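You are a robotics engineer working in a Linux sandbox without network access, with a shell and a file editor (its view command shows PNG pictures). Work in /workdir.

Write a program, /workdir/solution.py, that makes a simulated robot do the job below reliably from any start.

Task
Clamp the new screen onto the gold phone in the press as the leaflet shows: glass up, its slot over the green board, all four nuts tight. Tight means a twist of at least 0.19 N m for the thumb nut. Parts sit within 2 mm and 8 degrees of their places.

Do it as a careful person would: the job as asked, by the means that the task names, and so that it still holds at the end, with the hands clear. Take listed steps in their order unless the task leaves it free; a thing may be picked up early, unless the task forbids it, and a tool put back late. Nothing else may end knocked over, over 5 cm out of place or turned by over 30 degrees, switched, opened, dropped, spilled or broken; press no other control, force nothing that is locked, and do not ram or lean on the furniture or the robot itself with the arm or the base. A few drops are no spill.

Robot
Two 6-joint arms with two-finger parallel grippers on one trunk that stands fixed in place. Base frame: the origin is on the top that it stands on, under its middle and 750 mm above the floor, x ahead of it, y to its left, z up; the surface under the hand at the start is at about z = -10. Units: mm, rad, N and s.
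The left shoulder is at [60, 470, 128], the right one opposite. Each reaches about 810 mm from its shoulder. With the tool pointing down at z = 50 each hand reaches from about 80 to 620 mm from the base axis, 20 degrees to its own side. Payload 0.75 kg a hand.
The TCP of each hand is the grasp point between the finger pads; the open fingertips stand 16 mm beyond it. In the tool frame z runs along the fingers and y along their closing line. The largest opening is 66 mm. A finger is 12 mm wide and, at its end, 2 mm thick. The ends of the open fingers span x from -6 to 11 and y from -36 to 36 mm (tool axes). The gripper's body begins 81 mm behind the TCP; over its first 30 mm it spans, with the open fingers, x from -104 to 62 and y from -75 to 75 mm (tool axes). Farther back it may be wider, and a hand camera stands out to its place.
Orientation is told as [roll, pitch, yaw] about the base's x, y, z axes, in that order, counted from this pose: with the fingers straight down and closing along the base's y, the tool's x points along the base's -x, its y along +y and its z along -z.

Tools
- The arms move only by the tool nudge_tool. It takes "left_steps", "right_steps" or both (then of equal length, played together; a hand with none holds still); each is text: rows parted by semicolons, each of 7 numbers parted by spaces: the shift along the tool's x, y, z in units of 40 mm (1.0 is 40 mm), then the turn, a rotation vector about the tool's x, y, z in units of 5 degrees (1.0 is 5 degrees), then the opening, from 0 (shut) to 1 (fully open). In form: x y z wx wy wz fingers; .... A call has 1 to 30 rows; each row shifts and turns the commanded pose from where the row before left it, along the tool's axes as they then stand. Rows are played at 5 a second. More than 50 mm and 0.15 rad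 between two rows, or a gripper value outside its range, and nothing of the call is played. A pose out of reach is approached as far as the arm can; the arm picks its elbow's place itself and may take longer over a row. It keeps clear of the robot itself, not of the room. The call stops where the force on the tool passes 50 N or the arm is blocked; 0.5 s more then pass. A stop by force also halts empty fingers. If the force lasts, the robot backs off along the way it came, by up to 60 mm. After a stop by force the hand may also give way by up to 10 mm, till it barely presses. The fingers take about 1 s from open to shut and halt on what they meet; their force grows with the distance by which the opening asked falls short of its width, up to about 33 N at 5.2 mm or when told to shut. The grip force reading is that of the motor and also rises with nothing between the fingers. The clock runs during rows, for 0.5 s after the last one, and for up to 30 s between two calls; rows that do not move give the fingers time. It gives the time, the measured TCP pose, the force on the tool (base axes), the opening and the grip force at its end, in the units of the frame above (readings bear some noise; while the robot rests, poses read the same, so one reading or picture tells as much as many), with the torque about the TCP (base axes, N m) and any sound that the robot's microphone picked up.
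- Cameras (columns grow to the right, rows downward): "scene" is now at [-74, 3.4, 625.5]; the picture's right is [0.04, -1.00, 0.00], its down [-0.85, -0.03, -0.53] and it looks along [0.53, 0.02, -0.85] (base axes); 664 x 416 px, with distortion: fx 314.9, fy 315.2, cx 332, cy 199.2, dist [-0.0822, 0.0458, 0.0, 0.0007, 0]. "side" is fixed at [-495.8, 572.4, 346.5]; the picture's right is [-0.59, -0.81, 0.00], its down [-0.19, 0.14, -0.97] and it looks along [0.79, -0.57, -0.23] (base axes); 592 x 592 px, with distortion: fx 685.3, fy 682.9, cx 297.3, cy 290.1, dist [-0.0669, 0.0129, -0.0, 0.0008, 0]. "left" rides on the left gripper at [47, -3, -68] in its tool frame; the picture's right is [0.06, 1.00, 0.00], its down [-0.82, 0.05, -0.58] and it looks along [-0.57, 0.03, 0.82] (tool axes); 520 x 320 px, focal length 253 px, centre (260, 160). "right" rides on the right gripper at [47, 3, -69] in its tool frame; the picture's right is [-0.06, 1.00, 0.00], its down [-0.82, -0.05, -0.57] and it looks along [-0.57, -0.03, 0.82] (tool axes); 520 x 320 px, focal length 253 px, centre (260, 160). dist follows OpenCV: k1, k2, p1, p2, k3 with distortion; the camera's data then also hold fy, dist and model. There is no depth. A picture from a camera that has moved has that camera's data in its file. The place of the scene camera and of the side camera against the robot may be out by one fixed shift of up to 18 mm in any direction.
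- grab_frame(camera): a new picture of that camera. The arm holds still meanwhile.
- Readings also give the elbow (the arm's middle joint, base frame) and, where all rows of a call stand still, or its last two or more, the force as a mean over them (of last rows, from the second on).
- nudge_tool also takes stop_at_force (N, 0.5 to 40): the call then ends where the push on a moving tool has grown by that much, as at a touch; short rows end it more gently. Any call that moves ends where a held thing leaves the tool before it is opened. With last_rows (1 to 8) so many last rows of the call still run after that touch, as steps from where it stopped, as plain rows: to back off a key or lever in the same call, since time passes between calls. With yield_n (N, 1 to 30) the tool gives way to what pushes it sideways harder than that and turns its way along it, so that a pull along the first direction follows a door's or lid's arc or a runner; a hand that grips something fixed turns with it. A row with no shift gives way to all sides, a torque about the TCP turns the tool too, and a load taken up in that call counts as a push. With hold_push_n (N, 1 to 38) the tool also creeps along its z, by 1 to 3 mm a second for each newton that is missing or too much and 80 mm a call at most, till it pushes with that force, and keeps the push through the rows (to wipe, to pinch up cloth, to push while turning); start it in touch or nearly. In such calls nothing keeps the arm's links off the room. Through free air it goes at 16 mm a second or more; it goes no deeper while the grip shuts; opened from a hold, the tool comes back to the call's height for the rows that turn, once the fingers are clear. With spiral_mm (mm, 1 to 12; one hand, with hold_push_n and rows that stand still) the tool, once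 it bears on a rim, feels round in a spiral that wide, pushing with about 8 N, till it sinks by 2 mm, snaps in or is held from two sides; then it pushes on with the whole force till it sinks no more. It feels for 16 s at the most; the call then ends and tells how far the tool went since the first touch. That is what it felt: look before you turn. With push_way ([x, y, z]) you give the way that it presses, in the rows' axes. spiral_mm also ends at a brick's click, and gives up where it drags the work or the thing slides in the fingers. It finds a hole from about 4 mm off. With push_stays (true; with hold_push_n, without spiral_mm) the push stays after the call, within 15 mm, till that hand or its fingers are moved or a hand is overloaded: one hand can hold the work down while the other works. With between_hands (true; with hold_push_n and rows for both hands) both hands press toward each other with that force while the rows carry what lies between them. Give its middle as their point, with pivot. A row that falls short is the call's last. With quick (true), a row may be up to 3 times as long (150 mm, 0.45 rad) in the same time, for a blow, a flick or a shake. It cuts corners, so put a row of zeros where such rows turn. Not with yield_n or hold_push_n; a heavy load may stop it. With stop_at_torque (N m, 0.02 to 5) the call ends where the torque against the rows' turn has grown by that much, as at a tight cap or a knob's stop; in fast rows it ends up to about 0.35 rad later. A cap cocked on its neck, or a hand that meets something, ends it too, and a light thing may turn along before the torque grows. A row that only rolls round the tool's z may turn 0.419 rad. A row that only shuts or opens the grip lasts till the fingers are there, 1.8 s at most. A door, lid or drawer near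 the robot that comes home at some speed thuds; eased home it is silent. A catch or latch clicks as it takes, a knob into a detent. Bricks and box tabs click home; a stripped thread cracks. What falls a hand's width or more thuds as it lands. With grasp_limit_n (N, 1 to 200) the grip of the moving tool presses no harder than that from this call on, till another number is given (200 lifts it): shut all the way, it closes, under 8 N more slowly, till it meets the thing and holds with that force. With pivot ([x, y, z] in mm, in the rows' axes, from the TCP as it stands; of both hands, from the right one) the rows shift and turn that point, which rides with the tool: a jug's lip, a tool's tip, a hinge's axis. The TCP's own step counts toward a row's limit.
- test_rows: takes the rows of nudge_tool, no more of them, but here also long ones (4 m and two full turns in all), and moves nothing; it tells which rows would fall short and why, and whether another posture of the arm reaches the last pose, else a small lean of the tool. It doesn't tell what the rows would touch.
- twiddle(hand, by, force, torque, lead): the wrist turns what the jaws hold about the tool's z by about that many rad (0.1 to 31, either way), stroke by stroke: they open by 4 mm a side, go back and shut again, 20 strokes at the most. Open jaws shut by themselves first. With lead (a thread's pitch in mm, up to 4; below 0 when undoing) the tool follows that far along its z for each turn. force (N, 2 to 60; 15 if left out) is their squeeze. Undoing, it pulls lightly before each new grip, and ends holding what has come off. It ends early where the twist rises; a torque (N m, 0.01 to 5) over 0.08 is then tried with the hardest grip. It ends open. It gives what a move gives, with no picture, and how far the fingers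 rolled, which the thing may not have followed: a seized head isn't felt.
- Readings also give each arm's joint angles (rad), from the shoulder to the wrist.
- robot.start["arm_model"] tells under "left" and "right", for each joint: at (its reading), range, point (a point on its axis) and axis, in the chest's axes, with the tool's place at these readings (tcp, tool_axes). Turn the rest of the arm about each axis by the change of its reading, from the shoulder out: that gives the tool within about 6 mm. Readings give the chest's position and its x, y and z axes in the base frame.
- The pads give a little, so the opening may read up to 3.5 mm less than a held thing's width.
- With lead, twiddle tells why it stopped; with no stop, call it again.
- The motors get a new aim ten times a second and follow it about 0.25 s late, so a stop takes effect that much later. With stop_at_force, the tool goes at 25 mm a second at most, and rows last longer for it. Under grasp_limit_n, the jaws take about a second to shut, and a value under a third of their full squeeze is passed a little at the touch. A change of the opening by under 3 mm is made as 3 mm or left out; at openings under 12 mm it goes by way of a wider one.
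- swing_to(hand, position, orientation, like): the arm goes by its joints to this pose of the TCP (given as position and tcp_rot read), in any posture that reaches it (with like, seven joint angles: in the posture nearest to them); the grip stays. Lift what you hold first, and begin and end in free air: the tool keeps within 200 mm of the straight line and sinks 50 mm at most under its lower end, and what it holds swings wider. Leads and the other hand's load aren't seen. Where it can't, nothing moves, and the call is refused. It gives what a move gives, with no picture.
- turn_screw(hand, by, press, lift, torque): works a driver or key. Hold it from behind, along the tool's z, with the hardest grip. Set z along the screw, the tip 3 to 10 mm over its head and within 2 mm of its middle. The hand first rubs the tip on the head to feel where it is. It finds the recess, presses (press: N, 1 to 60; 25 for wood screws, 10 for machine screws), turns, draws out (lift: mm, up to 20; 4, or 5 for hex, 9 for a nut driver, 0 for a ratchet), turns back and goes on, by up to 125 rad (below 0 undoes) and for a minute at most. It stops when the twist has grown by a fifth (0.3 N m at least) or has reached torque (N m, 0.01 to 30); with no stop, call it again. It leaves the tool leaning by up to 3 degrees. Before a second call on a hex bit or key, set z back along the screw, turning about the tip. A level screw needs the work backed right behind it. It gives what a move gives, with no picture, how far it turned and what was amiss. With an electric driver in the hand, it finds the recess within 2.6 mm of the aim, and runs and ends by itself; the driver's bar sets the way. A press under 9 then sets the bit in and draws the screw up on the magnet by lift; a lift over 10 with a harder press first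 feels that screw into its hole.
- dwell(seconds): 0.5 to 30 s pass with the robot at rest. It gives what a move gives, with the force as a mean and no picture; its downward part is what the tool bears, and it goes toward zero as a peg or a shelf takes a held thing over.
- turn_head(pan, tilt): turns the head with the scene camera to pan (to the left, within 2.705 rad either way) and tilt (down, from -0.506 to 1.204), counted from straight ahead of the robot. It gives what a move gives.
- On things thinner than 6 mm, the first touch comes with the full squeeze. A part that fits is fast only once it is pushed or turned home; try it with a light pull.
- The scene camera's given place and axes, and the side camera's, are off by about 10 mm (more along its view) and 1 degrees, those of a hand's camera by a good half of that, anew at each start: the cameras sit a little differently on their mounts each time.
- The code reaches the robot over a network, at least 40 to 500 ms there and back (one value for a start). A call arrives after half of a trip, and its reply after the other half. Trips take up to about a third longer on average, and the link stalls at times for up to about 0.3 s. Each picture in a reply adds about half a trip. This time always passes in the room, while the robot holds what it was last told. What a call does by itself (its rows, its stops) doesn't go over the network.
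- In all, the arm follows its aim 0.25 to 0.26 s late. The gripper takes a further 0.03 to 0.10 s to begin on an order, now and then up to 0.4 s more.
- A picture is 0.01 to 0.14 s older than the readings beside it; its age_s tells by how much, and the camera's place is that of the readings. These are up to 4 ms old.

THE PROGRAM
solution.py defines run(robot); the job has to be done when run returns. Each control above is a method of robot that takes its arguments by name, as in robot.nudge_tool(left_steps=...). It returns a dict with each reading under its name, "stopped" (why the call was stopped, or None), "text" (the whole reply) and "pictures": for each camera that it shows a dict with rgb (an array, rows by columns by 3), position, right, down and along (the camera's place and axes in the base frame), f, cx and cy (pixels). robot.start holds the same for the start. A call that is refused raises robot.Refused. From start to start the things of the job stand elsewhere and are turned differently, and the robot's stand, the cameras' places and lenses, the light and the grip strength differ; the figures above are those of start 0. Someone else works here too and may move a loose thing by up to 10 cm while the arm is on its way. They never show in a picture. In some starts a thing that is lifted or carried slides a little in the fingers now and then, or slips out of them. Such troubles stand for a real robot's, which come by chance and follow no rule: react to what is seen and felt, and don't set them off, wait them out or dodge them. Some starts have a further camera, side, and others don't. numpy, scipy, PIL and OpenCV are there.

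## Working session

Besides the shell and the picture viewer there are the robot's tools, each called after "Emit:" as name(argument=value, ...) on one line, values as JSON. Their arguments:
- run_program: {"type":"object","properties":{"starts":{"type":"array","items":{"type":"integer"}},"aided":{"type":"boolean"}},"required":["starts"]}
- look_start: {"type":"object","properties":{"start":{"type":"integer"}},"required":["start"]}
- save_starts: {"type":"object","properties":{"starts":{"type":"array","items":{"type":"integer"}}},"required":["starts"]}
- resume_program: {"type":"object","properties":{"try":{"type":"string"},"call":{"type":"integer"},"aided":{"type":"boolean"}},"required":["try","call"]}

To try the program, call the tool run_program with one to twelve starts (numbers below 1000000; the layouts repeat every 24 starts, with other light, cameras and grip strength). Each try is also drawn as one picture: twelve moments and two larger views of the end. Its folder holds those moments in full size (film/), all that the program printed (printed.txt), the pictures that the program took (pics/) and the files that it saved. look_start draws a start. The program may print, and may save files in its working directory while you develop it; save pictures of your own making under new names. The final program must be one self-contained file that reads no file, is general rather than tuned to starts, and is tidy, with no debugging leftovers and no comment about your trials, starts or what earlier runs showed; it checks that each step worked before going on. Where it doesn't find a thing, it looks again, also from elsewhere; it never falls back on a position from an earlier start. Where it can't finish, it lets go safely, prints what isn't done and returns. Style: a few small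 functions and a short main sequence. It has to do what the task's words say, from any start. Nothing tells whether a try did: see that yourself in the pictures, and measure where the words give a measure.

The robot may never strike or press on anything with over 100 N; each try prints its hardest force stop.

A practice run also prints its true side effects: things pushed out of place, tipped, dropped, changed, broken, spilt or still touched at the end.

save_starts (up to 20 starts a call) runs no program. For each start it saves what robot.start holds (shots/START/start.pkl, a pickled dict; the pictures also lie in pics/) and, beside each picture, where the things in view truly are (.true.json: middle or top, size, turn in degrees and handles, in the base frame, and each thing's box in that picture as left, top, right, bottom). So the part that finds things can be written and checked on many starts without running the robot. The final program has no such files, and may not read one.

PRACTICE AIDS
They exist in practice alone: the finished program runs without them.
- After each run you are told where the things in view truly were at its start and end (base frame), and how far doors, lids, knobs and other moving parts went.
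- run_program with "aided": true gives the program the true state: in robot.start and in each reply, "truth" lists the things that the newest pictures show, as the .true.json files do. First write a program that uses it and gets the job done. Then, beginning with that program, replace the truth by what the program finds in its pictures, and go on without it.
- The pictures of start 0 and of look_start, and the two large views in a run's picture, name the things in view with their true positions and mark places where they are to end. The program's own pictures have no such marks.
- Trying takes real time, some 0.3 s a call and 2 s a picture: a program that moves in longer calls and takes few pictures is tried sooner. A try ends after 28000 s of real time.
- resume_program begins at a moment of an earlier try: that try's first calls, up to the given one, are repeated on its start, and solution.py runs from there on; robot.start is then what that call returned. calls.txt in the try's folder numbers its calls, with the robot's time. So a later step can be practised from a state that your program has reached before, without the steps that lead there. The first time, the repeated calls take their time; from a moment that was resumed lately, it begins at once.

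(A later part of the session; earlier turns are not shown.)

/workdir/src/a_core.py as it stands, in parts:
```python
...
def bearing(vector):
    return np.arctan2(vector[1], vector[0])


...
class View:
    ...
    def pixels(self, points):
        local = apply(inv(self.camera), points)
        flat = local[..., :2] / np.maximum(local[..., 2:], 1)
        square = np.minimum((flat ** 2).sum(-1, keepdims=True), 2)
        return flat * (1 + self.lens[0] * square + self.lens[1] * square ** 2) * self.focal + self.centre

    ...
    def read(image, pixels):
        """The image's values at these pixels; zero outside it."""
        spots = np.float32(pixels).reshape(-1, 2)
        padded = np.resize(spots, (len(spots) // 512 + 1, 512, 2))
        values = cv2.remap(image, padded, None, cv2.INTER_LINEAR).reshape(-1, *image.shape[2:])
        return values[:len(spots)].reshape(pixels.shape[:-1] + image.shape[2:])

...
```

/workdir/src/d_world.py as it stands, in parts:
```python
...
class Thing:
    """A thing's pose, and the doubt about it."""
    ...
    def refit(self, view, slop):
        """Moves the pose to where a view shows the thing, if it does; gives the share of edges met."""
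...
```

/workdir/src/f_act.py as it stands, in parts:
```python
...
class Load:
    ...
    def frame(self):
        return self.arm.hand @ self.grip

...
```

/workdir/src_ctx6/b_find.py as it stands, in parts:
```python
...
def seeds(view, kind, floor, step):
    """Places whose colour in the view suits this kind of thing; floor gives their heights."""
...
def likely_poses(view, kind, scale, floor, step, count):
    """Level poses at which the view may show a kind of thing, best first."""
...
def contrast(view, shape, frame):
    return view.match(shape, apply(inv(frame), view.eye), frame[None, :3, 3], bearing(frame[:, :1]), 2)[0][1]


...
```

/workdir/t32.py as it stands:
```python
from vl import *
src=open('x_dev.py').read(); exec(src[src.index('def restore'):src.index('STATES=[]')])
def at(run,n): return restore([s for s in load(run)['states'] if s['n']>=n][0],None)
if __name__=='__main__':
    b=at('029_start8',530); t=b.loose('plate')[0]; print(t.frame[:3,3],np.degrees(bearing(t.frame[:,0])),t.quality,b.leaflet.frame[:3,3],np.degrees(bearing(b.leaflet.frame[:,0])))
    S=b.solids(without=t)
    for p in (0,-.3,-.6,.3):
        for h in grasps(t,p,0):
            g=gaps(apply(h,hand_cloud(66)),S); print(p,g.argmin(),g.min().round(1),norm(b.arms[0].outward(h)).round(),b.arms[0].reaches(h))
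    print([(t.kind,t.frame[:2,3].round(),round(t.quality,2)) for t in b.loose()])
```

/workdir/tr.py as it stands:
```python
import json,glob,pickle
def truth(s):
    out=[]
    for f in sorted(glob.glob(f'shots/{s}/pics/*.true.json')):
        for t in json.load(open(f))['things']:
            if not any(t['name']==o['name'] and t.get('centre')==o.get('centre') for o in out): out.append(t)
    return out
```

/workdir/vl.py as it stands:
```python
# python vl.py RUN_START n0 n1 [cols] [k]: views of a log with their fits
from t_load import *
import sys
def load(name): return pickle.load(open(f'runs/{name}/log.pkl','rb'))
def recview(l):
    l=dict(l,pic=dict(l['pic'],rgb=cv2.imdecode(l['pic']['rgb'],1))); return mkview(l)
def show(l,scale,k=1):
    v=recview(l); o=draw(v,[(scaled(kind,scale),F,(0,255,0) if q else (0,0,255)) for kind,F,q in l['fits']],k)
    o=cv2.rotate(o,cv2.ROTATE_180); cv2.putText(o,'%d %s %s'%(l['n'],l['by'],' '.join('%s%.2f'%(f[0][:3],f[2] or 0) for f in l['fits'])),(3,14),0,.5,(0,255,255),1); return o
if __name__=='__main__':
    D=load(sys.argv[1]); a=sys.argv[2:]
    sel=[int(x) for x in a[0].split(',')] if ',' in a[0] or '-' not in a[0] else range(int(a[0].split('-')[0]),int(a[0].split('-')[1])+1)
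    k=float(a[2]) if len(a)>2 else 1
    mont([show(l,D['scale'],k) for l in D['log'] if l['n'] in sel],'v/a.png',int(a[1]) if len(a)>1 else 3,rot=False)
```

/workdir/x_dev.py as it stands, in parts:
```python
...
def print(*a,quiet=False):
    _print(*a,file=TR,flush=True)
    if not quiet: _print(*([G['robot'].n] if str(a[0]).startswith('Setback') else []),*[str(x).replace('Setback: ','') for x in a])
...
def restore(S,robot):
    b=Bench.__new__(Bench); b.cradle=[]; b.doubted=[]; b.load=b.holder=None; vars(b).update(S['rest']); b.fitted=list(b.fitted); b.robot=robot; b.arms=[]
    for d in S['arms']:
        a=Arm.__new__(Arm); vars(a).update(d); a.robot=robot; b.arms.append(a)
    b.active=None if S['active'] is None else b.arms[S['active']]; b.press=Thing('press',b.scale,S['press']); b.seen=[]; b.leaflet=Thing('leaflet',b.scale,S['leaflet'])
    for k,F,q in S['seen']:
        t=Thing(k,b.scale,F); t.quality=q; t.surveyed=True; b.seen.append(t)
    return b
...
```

View /workdir/v/a.png

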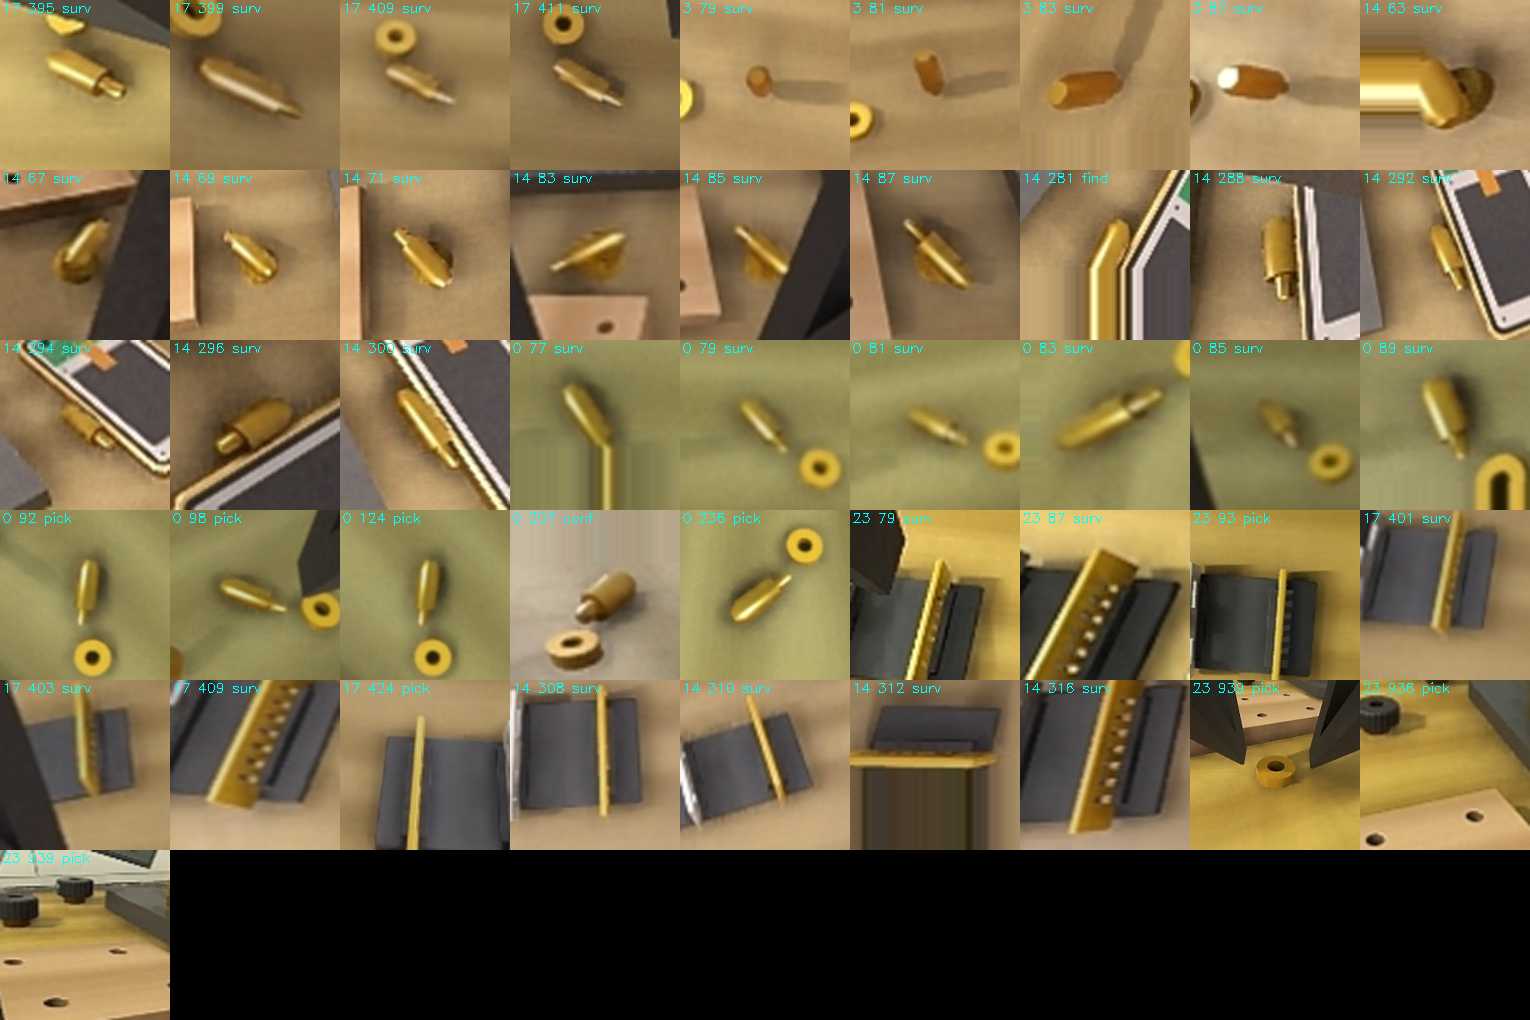

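```bash
cd /workdir && ls runs/038_start17 runs/038_start17/film | head -40; cat t17.py; python - <<'E'
from vl import *
D=load('038_start17'); print([ (k,v) for k,v in [c for c in D['calls'] if c[1]=='grab_frame'][5][3].items() if k!='text'][:6])
E
```

```text
runs/038_start17:
calls.txt
film
film.png
log.pkl
pics
printed.txt
solution.py
trace.txt

runs/038_start17/film:
00_0s.png
01_55s.png
02_103s.png
03_173s.png
04_282s.png
05_437s.png
06_616s.png
07_846s.png
08_1050s.png
09_1298s.png
10_1515s.png
11_1819s.png
from t_load import *
from tr import truth
import sys
def fake(st,run='011'):
    D=pickle.load(open(f'runs/{run}_start{st}/log.pkl','rb'))
    b=Bench.__new__(Bench); b.scale=D['scale']; b.table=D['press'][2,3]; b.press=Thing('press',b.scale,D['press']); b.seen=[];b.fitted=[];b.active=None;b.cradle=[]
    class R:
        start=pickle.load(open(f'shots/{st%24}/start.pkl','rb'))
        def turn_head(s,**k): pass
        def grab_frame(s,camera): return {'pictures':{'scene':D['scene']}}
    b.robot=R(); b.arms=[Arm(b.robot,'right'),Arm(b.robot,'left')]; b.leaflet=b.find_leaflet(); b.corner=pickle.load(open('rooms.pkl','rb'))[st][0]; return b,D
if __name__=='__main__':
  for st in(14,17,20,2,7):
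    b,D=fake(st); t0=time.time()
    for l in D['log']: b.update(mkview(l))
    L=b.loose(); T=truth(st); tp=[t for t in T if 'press' in t['name'].split()][0]; off=b.press.frame[:2,3]-tp['centre'][:2]
    print(st,'%.0fs'%(time.time()-t0),' '.join('%s%.2f'%(t.kind[:3],t.quality) for t in L))
    print('   rest',' '.join('%s%.2f'%(t.kind[:3],t.quality) for t in b.seen if t not in L and t.quality>.45 and not any(t.overlaps(o) for o in L)))
    for t in T:
        k=[k for k in COUNTS if k in t['name'].split()]
        if k and 'centre' in t:
            d=min([norm(x.frame[:2,3]-off-t['centre'][:2]) for x in L if x.part==k[0]],default=999)
            if d>12: print('   MISS',t['name'],t['centre'],d)
[('stopped', None), ('taken', '')]
```

```bash
cd /workdir && cat > t37.py <<'E'
# python t37.py RUN kind x,y a-b: what the detector makes of a place
from t32 import *
def probe(r,kind,p,n0,n1):
    D=load(r); b=restore([s for s in D['states'] if s['n']<=max(n0,54)][-1],None); p=np.array([*p,b.table+8])
    for l in D['log']:
        if n0<=l['n']<=n1:
            v=recview(l)
            if v.read(v.free,v.pixels(p[None]))[0]>.9 and norm(v.eye-p)<450:
                S=seeds(v,kind,b.floor,2); ns=(norm(S[:,:2]-p[:2],axis=1)<14).sum(); o=[]
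                for g in likely_poses(v,kind,b.scale,b.floor,2,8):
                    if norm(g[:2,3]-p[:2])<16:
                        t=Thing(kind,b.scale,g); s=t.refit(v,2); o.append('%.2f*%.2f %s %d'%(s,contrast(v,t.shape,t.frame),(t.frame[:3,3]-(0,0,b.table)).round(),np.degrees(bearing(t.frame[:,0]))))
                print(r[9:],l['n'],'seeds',ns,len(S),*o)
if __name__=='__main__':
  for a in sys.argv[1:]:
    r,k,p,ns=a.split(':'); probe(r,k.replace('_',' '),list(map(float,p.split(','))),*map(int,ns.split('-')))
E
python t37.py 038_start17:toppled_peg:415,85:377-411 038_start3:peg:235,330:50-89 038_start0:toppled_peg:333,270:50-240 038_start14:toppled_peg:248,11:50-89; ./tt 038_start23 934 939;  ./tt 038_start14 340 346
```

```text
17 395 seeds 49 628 0.81*0.61 [421.  87.   2.] 65 0.00*0.38 [418.  74.   0.] -84
17 399 seeds 0 17
17 409 seeds 0 28
17 411 seeds 43 226 0.68*0.40 [414.  89.  -2.] 61 0.00*0.30 [426.  94.   0.] -130
3 79 seeds 30 571 1.00*0.97 [235. 331.  -0.] 0
3 81 seeds 65 722 0.98*0.94 [235. 331.  -0.] 0
3 83 seeds 66 435 0.94*0.98 [235. 331.  -1.] 0 0.00*0.45 [246. 332.   0.] 0 0.00*0.39 [222. 328.   0.] 0
3 87 seeds 49 826 0.74*0.59 [234. 330.   2.] 0
0 77 seeds 66 132 0.76*0.74 [336. 274.  -2.] 43 0.59*0.60 [328. 267.  -0.] -149
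0 79 seeds 55 386
0 81 seeds 0 56
0 83 seeds 0 44
0 85 seeds 0 285
0 89 seeds 63 276 0.61*0.81 [338. 272.  -4.] 36 0.00*0.47 [346. 276.   0.] -130
0 92 seeds 68 229 0.72*0.71 [334. 271.  -3.] 42 0.00*0.35 [326. 264.   0.] 45
0 98 seeds 75 155 0.65*0.78 [338. 272.  -5.] 43 0.00*0.54 [328. 262.   0.] -107
0 124 seeds 72 183 0.67*0.81 [336. 273.  -6.] 44 0.00*0.35 [328. 262.   0.] 57
0 207 seeds 0 903
0 236 seeds 76 195 0.74*0.81 [336. 270.  -4.] 43 0.00*0.36 [326. 264.   0.] -153
14 63 seeds 0 476
14 67 seeds 0 121
14 69 seeds 110 344 0.56*0.45 [243.  10.   1.] -154 0.00*0.41 [256.  12.   0.] -142
14 71 seeds 108 185 0.55*0.71 [248.   9.  -2.] -129 0.00*0.50 [252.  20.   0.] -142 0.00*0.27 [236.  12.   0.] 137
14 83 seeds 0 152
14 85 seeds 42 176 0.77*0.62 [237.  10.  -1.] -156 0.00*0.42 [250.  20.   0.] 45
14 87 seeds 123 329 0.85*0.72 [247.   8.  -0.] -130
 934 washer [193. 185.] q0.96 left (-0.45, 0) cost 3.5 
 935 move z100.0 [ 0.8 -1.1 1.1 -1.2 -1. 0.3] F [ 3.1 -7.2 0.5]
 937 move z45.0 [-0.9 0.9 -0.6 0.2 0.1 0.4] F [-1.2 -0.6 2.2]
 938 move z12.3 [ 0.6 -0.5 1.7 -0.1 -0.2 -0.3] F [ 0.2 -2.2 3.7]
 939 refit washer 0.56 [ 0.7 0.5 -0.7 0. 0. -0.3] z-0.7
 TROUBLE 939 pick
Setback: the washer is not under the hand.
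 340 move z190.0 [-2.8 -0.8 3. -0.9 -0.6 -0. ] F [ 5.5 -2.6 3.1]
 342 move z100.0 [ 2.5 -2.6 -8.4 -1.1 -0.1 -0.1] F [-0.6 -3.9 0.1]
 344 move z45.0 [-0.7 -1. -2.2 -0.5 0.1 0.1] F [-1.7 -3. 2.2]
 345 move z17.8 [-0.6 1.5 1.3 0.4 -0. 0.2] F [0.5 1.1 4.5]
 346 refit toppled peg 0.00 [ 0. 0. 0. 0. -0. 0.] z-0.7
 TROUBLE 346 pick
Setback: the peg is not under the hand.
```

```bash
cd /workdir && wc -l src/*.py && cat src/a_core.py
```

```text
  567 src/a_core.py
   63 src/b_find.py
   98 src/c_calib.py
  279 src/d_world.py
  105 src/e_plan.py
  227 src/f_act.py
  138 src/g_nuts.py
   69 src/h_job.py
 1546 total
"""Clamp a new screen onto a phone in a screw press, in the order of the press's leaflet.

Lengths are in mm and angles in rad. Poses are 4 x 4 matrices. A part's frame lies at the middle of
its underside. A hand's frame lies between the fingertips, with z toward the wrist and x away from
the hand's camera. The kit's measures are nominal; their common scale is measured at each start.
"""
from collections import namedtuple
from contextlib import suppress
from copy import copy
from itertools import islice, product

import cv2
import numpy as np
from numpy import pi
from numpy.linalg import inv, norm
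from scipy.linalg import block_diag
from scipy.optimize import least_squares
from scipy.spatial.transform import Rotation


class Trouble(Exception):
    """A step did not work out."""


# ---------------------------------------------------------------- poses

def pose(place=(0, 0, 0), turn=(0, 0, 0)):
    frame = np.eye(4)
    frame[:3, :3] = cv2.Rodrigues(np.array(turn, float))[0]
    frame[:3, 3] = place
    return frame


def level(place, yaw=0.0):
    return pose(place, (0, 0, yaw))


def from_axes(place, axes):
    return pose(place, Rotation.from_matrix(np.transpose(axes)).as_rotvec())


def twist(frame):
    return np.r_[frame[:3, 3], Rotation.from_matrix(frame[:3, :3]).as_rotvec()]


def apply(frame, points):
    return np.asarray(points) @ frame[:3, :3].T + frame[:3, 3]


def raised(frame, height):
    return pose((0, 0, height)) @ frame


def at_height(frame, height):
    return raised(frame, height - frame[2, 3])


def sized(frame, scale):
    return pose(frame[:3, 3] * (scale - 1)) @ frame


def bearing(vector):
    return np.arctan2(vector[1], vector[0])


def wrapped(angle):
    return (angle + pi) % (2 * pi) - pi


def apart(a, b):
    return norm(a[:2, 3] - b[:2, 3])


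def spread(*deviations):
    return np.diag(np.square(deviations))


# ---------------------------------------------------------------- shapes

DARK = np.array([-1, -1, -1]) / 3
GOLD = np.array([0.5, 0.3, -0.8])
BLUE = np.array([-0.5, -0.2, 0.7])
RED = np.array([0.8, -0.7, -0.1])
GREEN = np.array([-0.6, 0.8, -0.2])

DECK = 14
HOLES = [(68.5, 0), (50, 36), (50, -36), (-50, 36), (-50, -36), (-68.5, 0)]
STUDS = [(31, 48), (-31, -48), (31, -48), (-31, 48)]
STUD_TOP = 72
SLABS = {"phone": (124, 59, 8), "screen": (123.5, 58.5, 2.4), "pad": (123, 58, 6),
         "plate": (123, 58, 10), "bar": (122, 18, 10), "tray": (120, 74, 14), "press": (180, 124, DECK)}
ROUNDS = {"peg": [(9, 5.8), (30, 5.8), (36, 3.6)], "washer": [(0, 9.9), (6, 9.9)],
          "nut": [(4, 12.9), (14, 12.9)]}
STACK = {"phone": 2, "screen": 10, "pad": 12.4, "plate": 18.4}
PIN = 2.8
TOPPLED = pose((-20, 0, 6), (0, pi / 2, 0))
SLOPE = pose(turn=(0, -pi / 3, 0))


def block(xs, ys, zs):
    return np.stack(np.meshgrid(xs, ys, zs), -1).reshape(-1, 3)


def ring(x, y, z, radius, count=24):
    turn = np.arange(count) * 2 * pi / count
    return np.c_[x + radius * np.cos(turn), y + radius * np.sin(turn), np.full(count, z)]


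def oblong(length, width, z, radius=0.01, x=0.0):
    turn = (np.arange(4)[:, None] + np.linspace(0, 1, 5)).ravel() * pi / 2
    signs = np.repeat([(1, 1), (-1, 1), (-1, -1), (1, -1)], 5, axis=0)
    corners = signs * (length / 2 - radius, width / 2 - radius) + (x, 0)
    return np.c_[corners + radius * np.c_[np.cos(turn), np.sin(turn)], np.full(20, z)]


def edges(line, colour, count, closed=True):
    """Rows of point, tangent and the colour that the line's left side has more of."""
    line = np.vstack([line, line[:1]]) if closed else np.array(line, float)
    steps = np.diff(line, axis=0)
    ends = np.cumsum(norm(steps, axis=1))
    along = (np.arange(count) + 0.5) / count * ends[-1]
    index = np.searchsorted(ends, along)
    tangents = steps[index] / norm(steps[index], axis=1, keepdims=True)
    points = line[index + 1] - tangents * (ends[index] - along)[:, None]
    return np.c_[points, tangents, np.tile(colour, (count, 1))]


def silhouette(points, eye):
    """The points that bound a convex body, anticlockwise as the eye sees them."""
    back = (eye - points.mean(0)) / norm(eye - points.mean(0))
    across = np.cross((0.1, 1, 0.2), back)
    rays = (points - eye) / ((eye - points) @ back)[:, None]
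    plane = np.c_[rays @ across, rays @ np.cross(back, across)]
    return points[cv2.convexHull(np.float32(plane * 1000), returnPoints=False).ravel()]


def body(kind):
    if kind == "toppled peg":
        return apply(TOPPLED, np.vstack([body("peg"), ring(0, 0, 0, PIN)]))
    if kind == "leaflet":
        return apply(SLOPE, block((5, 220), (-216, 216), 0))
    if kind in ROUNDS:
        return np.vstack([ring(0, 0, z, radius) for z, radius in ROUNDS[kind]])
    length, width, height = SLABS[kind]
    return np.vstack([oblong(length, width, z, 8 if 50 < width < 60 else 1) for z in (0, height)])


def press_edges(eye):
    rim = edges(oblong(180, 124, DECK), BLUE, 120)
    rim[np.cross(eye - rim[:, :3], rim[:, 3:6])[:, 2] > 0, 6:] -= 0.7 * DARK
    found = [rim, edges(oblong(116, 52, DECK + 2), DARK, 60)]
    found += [edges(ring(x, y, DECK, 2.95), DARK, 10) for x, y in HOLES]
    for x, y in STUDS:
        side = np.cross((0, 0, 1), eye - (x, y, 0))
        side *= 4.05 / norm(side)
        low, high = np.array([x, y, DECK + 35]), np.array([x, y, DECK + 47])
        found += [edges([low + side, high + side], -DARK, 5, False),
                  edges([high - side, low - side], -DARK, 5, False)]
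    return found


def peg_edges(eye):
    pin = edges(silhouette(np.vstack([ring(0, 0, z, PIN) for z in (0.5, 9)]), eye), GOLD, 20)
    points = pin[:, :3]
    crossing = points + (eye - points) * (9 - points[:, 2:]) / np.maximum(eye[2] - points[:, 2:], 1e-6)
    return [edges(silhouette(body("peg"), eye), GOLD, 48),
            pin[(points[:, 2] < 8) & (norm(crossing[:, :2], axis=1) > 6.5)]]


def outline(kind, eye):
    """The edges of a thing that an eye in its frame sees."""
    if kind == "press":
        return np.vstack(press_edges(eye))
    if kind == "peg":
        return np.vstack(peg_edges(eye))
    if kind == "toppled peg":
        rows = outline("peg", apply(inv(TOPPLED), eye))
        return np.c_[apply(TOPPLED, rows[:, :3]), rows[:, 3:6] @ TOPPLED[:3, :3].T, rows[:, 6:]]
    if kind == "leaflet":
        line = apply(SLOPE, [(150, 216, 0), (0, 216, 0), (0, -216, 0), (150, -216, 0)])
        return edges(line, BLUE - DARK, 70, False)
    if kind == "corner":
        return edges([(-450, 0, 0), (0, 0, 0), (0, 300, 0)], GOLD, 80, False)
    if kind == "shaded washer":
        return edges(silhouette(body("washer"), eye), GOLD, 48)
    top = body(kind)[:, 2].max()
    face = body(kind)[body(kind)[:, 2] == top]
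    if kind == "washer":
        found = [edges(face, GOLD - DARK, 48), edges(ring(0, 0, top, 4.3), DARK, 16)]
    elif kind == "nut":
        found = [edges(silhouette(body(kind), eye), DARK + BLUE, 48), edges(ring(0, 0, top, 4.25), DARK, 12)]
    elif kind == "phone":
        found = [edges(oblong(118, 54, top, 6), 0.6 * DARK + BLUE, 60),
                 edges(oblong(67.5, 40.2, top, 1, -11.6), DARK, 32),
< truncated lines 246-334 >
... spots) > 0.99
        return gaps, seen, seen & (peaks[best] > 0.02)

    def fit(self, shape, guess, doubt, slop, about=None):
        """The pose near the guess at which a shape's edges meet the picture's.

        doubt is the guess's covariance as a twist in its own frame, or in the frame `about`; slop is
        how far its edges may lie from their places. Also gives the share of the edges in view that
        are met, and the doubt that is left.
        """
        about = guess if about is None else about
        inside, prior, state = inv(about) @ guess, block_diag(inv(doubt), EDGE_BIAS ** -2), np.zeros(7)
        widest = max(slop * self.focal[0] / norm(self.eye - guess[:3, 3]), 2.5)

        def placed(x):
            return about @ pose(x[:3], x[3:6]) @ inside

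        for reach in [*np.geomspace(widest, 2, 2 + int(2.5 * np.log(widest / 2))), 2]:
            rows = shape(apply(inv(placed(state)), self.eye))
            spots = self.pixels(apply(placed(state), rows[:, :3]))
            along = self.pixels(apply(placed(state), rows[:, :3] + 0.1 * rows[:, 3:6])) - spots
            normals = along[:, ::-1] * (-1, 1) / (norm(along, axis=1, keepdims=True) + 1e-9)
            gaps, seen, found = self.edge_gaps(spots + state[6] * normals, normals, rows[:, 6:], reach)
            moved = [self.pixels(apply(placed(state + step), rows[:, :3])) for step in np.eye(7)[:6] * 1e-4]
            slopes = np.c_[((moved - spots) * normals).sum(-1).T * 1e4, np.ones(len(rows))]
            step = np.zeros(7)
            for _ in range(8):
                weights = found / (1 + ((gaps - slopes @ step) * 4 / reach) ** 2)
                weights *= 4 * min(1, 30 / (weights.sum() + 1))
                left = inv(slopes.T * weights @ slopes + prior)
                step = left @ (slopes.T * weights @ gaps - prior @ state)
            state += step
        met = found & (abs(gaps - slopes @ step) < 0.9)
        return placed(state), met.sum() / max(seen.sum(), 10, 0.1 * len(rows)), left[:6, :6]

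    def match(self, shape, eye, places, yaws, gap):
        """Scores a shape, seen from this eye, at many level poses by the contrast across its edges."""
        rows = shape(eye)
        inward = np.cross(eye - rows[:, :3], rows[:, 3:6])
        inward *= gap / norm(inward, axis=1, keepdims=True)
        pairs = np.array([rows[:, :3] + inward, rows[:, :3] - inward])
        scores, chosen = np.zeros(len(places)), np.arange(len(places))
        for stride in (5, 1):
            x, y, z = np.moveaxis(pairs[:, ::stride], -1, 0)
            for part in np.array_split(chosen, len(chosen) // 4000 + 1):
                cos, sin = np.cos(yaws[part, None, None]), np.sin(yaws[part, None, None])
                turned = np.stack([cos * x - sin * y, sin * x + cos * y, z + 0 * cos], -1)
                spots = self.pixels(turned + places[part, None, None])
                values, seen = self.read(self.log, spots), self.read(self.free, spots).min(1) > 0.99
                contrast = np.tanh(((values[:, 0] - values[:, 1]) * rows[::stride, 6:]).sum(-1) / 0.2)
                scores[part] = (contrast * seen).sum(1) / np.maximum(seen.sum(1), 0.7 * x.shape[1])
            chosen = np.argsort(-scores)[:1500] if stride > 1 else chosen[np.argsort(-scores[chosen])]
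        return [(level(places[index], yaws[index]), scores[index]) for index in chosen]


# ---------------------------------------------------------------- arms

TIPS = pose((0, 0, 16), (0, pi, 0))
MOUNTS = {"left": pose((46.2, -3.08, -68.62), (-0.4901, -0.4617, 1.4593)),
          "right": pose((46.1, 2.78, -67.53), (-0.4689, -0.4979, 1.5741))}
FULL_OPENING = 66
WRIST = (0, 0, 216)
PADS = np.array([-2.5, 0, 0])
SPAN = 599
GRIPPER = np.vstack([block((-62, -46, -31), (-21, -7, 7, 21), (68, 97)),
                     block((-32, 0, 32), np.linspace(-75, 75, 11), (97, 130)),
                     block((55, 80, 104), (-30, 0, 30), (108, 150))]
                    + [ring(0, 0, z, 48, 10) for z in (170, 220, 260)])


def finger_bodies(width):
    for side in (1, -1):
        corners = [finger_corners(width, side, up) for up in (0, 45)]
        yield np.vstack(corners + [corners[1] + (-8, 0, 5)])
        yield block((-22, 16), side * (width / 2 + np.array([8, 34])), (56, 85))


def camera_of(picture):
    return from_axes(picture["position"], [picture[axis] for axis in ("right", "down", "along")])


class Arm:
    """An arm with the errors of its joints' zeros and of its camera's mount taken out."""

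    def __init__(self, robot, name):
        model, used = robot.start["arm_model"][name], [0, 1, 3, 4, 5, 6]
        chest = np.array(robot.start["chest position"])
        self.robot, self.name, self.side = robot, name, 1 if name == "left" else -1
        self.zero, self.axes = np.array(model["at"])[used], np.array(model["axis"])[used]
        self.axes /= norm(self.axes, axis=1, keepdims=True)
        self.pivots = np.array(model["point"])[used] + chest
        self.home = from_axes(model["tcp"] + chest, model["tool_axes"]) @ TIPS
        self.mount = inv(TIPS) @ MOUNTS[name]
        self.limits = np.array(model["range"])[used]
        self.offsets, self.lead, self.opening = np.zeros(6), np.zeros(6), FULL_OPENING
        self.note(robot.start)

    def forward(self, joints):
        """The hand's pose at these joint angles, and its Jacobian."""
        frame, axes, pivots = np.eye(4), [], []
        for axis, pivot, angle in zip(self.axes, self.pivots, joints - self.zero):
            axes.append(frame[:3, :3] @ axis)
            pivots.append(apply(frame, pivot))
            frame = frame @ pose(pivot, axis * angle) @ pose(-pivot)
        frame = frame @ self.home
        return frame, np.c_[np.cross(axes, frame[:3, 3] - pivots), axes].T

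    def solve(self, target, joints):
        for _ in range(30):
            frame, jacobian = self.forward(joints)
            step = np.linalg.solve(jacobian, np.r_[(target - frame)[:3, 3], twist(target @ inv(frame))[3:]])
            joints = joints + step / max(1, abs(step).max() / 0.3)
            if abs(step).max() < 1e-5:
                return joints
        raise Trouble("a pose is out of the %s arm's reach" % self.name)

    def note(self, reply):
        place, angles = reply[self.name + "_position"], reply[self.name + "_tcp_rot"]
        tool = pose(place, Rotation.from_euler("xyz", angles).as_rotvec()) @ pose(turn=(0, pi, 0))
        self.joints = self.solve(tool @ TIPS, np.delete(reply[self.name + "_joint angles"], 2))
        self.width, self.stopped = reply[self.name + "_width"], reply.get("stopped")
        self.support, self.torque = reply[self.name + "_wrist_force"][2], reply[self.name + "_wrist_torque"][2]

    @property
    def hand(self):
        return self.forward(self.joints + self.offsets)[0]

    def outward(self, frame):
        """The way from the shoulder to the wrist with the hand at this pose."""
        return apply(frame, WRIST) - self.pivots[1]

    def within_reach(self, frame):
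        """This pose, drawn in as far as the arm needs, or pushed out till the elbow is clear of the wall."""
        way, radii = self.outward(frame), np.arange(160, 400, 5)
        heading = way[:2] / norm(way[:2])
        lean = np.arctan2(way[2], radii) + np.arccos(np.minimum(np.hypot(way[2], radii) / SPAN, 1)) + 0.28
        nearest = radii[np.argmax(50 * abs(heading[0]) - 320 * np.cos(lean) * heading[1] < 125)]
        radius = np.clip(norm(way[:2]), nearest, np.sqrt(max(SPAN ** 2 - way[2] ** 2, 0)))
        return pose((*heading * radius - way[:2], 0)) @ frame

    def posture(self, frame):
        """The motor angles that put the hand at this pose."""
        joints = self.solve(frame, np.array([bearing(self.outward(frame)), 0.4, 1.4, 0, 1.4, 0]))
        return wrapped(joints - self.offsets)

    def reaches(self, frame):
        """Whether the arm can hold this pose clear of its joints' limits and of a straight wrist."""
        if apart(self.within_reach(frame), frame) > 2:
            return False
        try:
            joints = self.posture(frame)
        except Trouble:
            return False
        inside = (self.limits[:, 0] + 0.07 < joints) & (joints < self.limits[:, 1] - 0.07)
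        return inside.all() and joints[2] > 0.3 and abs(joints[3]) < 1.7 and joints[4] > 0.4

    def allowed(self, *frames):
        """Whether the robot lets the arm go through these poses, near as they are to its body."""
        path = [self.joints + self.lead, *map(self.posture, frames)]
        reply = self.robot.test_rows(**self.steps((*self.row(a, b), 1) for a, b in zip(path, path[1:])))
        return "robot's body" not in reply["text"]

    def sight_line(self, frame):
        """Points on the way from the camera to the fingertips, with the hand at this pose."""
        return apply(frame, np.linspace(self.mount[:3, 3], PADS - (0, 0, 8), 25)[:18])

    def viewpoint(self, point, height, back, swing=0.0):
        """A pose that shows a point between the fingers, from about this far above and back from it."""
        place = apply(level(point, bearing(point - self.pivots[1]) + swing), (-back, 0, height))
        for _ in range(4):
            way = point - place
            pitch = 0.4 - np.arctan2(norm(way[:2]), height)
            frame = self.within_reach(level(place, bearing(way)) @ pose(turn=(0, pitch, 0)))
            place = frame[:3, 3]
        return frame

    def slack(self):
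        """How far each joint's command has to lead it before friction lets it move."""
        stretch = (norm(self.outward(self.hand)[:2]) / 575) ** 2
        return np.array([3.5, 6 + 9 * stretch, 5 + 4 * stretch, 1.5, 1.5, 4]) / 1000

    def route(self, joints, target, pace):
        """Motor angles along a straight line; the wrist rolls the way that stays within its range."""
        start, goal = self.forward(joints + self.offsets)[0], self.posture(target)
        roll = goal[5] - joints[5]
        end = self.forward(np.r_[goal[:5], joints[5]] + self.offsets)[0]
        shift, turn = (end - start)[:3, 3], twist(inv(start) @ end)[3:]
        count = int(np.ceil(1.25 * max(norm(shift) / pace, (norm(turn) + abs(roll)) / 0.125) + 1e-9))
        path, joints = [], joints + self.offsets
        for share in np.arange(1, count + 1) / count:
            share -= np.sin(2 * pi * share) / (8 * pi)
            joints = self.solve(pose(shift * share) @ start @ pose(turn=turn * share), joints)
            path.append(joints - self.offsets + np.eye(6)[5] * roll * share)
        return path

    def row(self, start, end):
        """The step between two sets of motor angles, in nudge_tool's units."""
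        tools = [self.forward(joints)[0] @ inv(TIPS) for joints in (start, end)]
        return twist(inv(tools[0]) @ tools[1]) / np.repeat([40, np.radians(5)], 3)

    def steps(self, rows):
        return {self.name + "_steps": "; ".join(" ".join("%.5f" % value for value in row) for row in rows)}

    def send(self, rows, aim, options):
        self.note(self.robot.nudge_tool(**self.steps(rows), **options))
        self.lead = np.zeros(6) if self.stopped else aim - self.joints

    def play(self, aims, **options):
        """Leads the joints' commands through these angles, from the present command on."""
        path = [self.joints + self.lead]
        for aim in aims:
            shift, turn = norm(self.row(path[-1], aim).reshape(2, 3), axis=1)
            path += list(np.linspace(path[-1], aim, 2 + int(max(shift / 1.2, turn / 1.65)))[1:])
        for start in range(0, len(path) - 1, 30):
            part = path[start:start + 31]
            rows = [(*self.row(a, b), self.opening / FULL_OPENING) for a, b in zip(part, part[1:])]
            self.send(rows, part[-1], options)
            if self.stopped:
                break

    def push(self, *targets, pace=35, **options):
        """Moves along straight lines, on which the hand may meet something."""
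        slack, path, lead, aims = self.slack(), [self.joints], self.lead, []
        for target in targets:
            path += self.route(path[-1], target, pace)
        for start, end in zip(path, path[1:]):
            lead = np.clip(lead + 8 * (end - start), -slack, slack)
            aims += [end + lead] if aims else [start + lead, end + lead]
        self.play(aims + aims[-1:] * 3, **options)
        return lead

    def move(self, *targets, pace=35):
        """Moves through free air, where nothing but friction keeps the joints from their commands."""
        self.lead = self.push(*targets, pace=pace)
        if self.stopped:
            raise Trouble("the %s arm was stopped: %s" % (self.name, self.stopped))

    def travel(self, target, height):
        """Goes to a pose, crossing the table no lower than this height."""
        ends = [self.within_reach(at_height(frame, height)) for frame in (self.hand, target) if frame[2, 3] < height - 5]
        self.move(*ends, target)

    def trim(self, point, shift):
        """Shifts a point of the hand's frame sideways, by the wrist alone."""
        frame, jacobian = self.forward(self.joints + self.offsets)
        lever = frame[:3, :3] @ point
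        slopes = (jacobian[:3] + np.cross(jacobian[3:].T, lever).T)[:2, 3:5]
        lead = self.lead
        self.play([self.joints + lead + np.r_[0, 0, 0, np.linalg.solve(slopes, shift), 0]] * 3)
        self.lead = lead
        self.snap()

    def swivel(self, point, angle):
        """Turns the hand clockwise about a point of its frame."""
        aim = self.joints + self.lead
        self.play([self.solve(self.forward(aim)[0] @ level(point, -angle) @ pose(-point), aim)])

    def ease(self):
        """Takes the push out of the joints' commands."""
        self.play([self.joints])

    def grip(self, opening, **options):
        self.opening = min(opening, FULL_OPENING)
        self.play([self.joints + self.lead] * 2, **options)

    def turn(self, *stages, **options):
        """Rolls the wrist clockwise in stages, each an opening of the fingers and an angle."""
        rows, aim = [], self.joints + self.lead
        for self.opening, angle in stages:
            count = int(abs(angle) / 0.415) + 1
            rows += [(0, 0, 0, 0, 0, np.degrees(step) / 5, self.opening / FULL_OPENING)
                     for step in [0] + [angle / count] * count]
            aim[5] -= self.side * angle
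        self.send(rows, aim, options)

    def snap(self):
        """A picture from the hand; its camera's place also gives the finest reading of the joints."""
        picture = self.robot.grab_frame(camera=self.name)["pictures"][self.name]
        self.joints = self.solve(camera_of(picture) @ inv(MOUNTS[self.name]) @ TIPS, self.joints)
        return picture

    def look(self):
        picture = self.snap()
        return View(picture, self.hand @ self.mount).without(apply(self.hand, points)
                                                             for points in finger_bodies(self.width))
```

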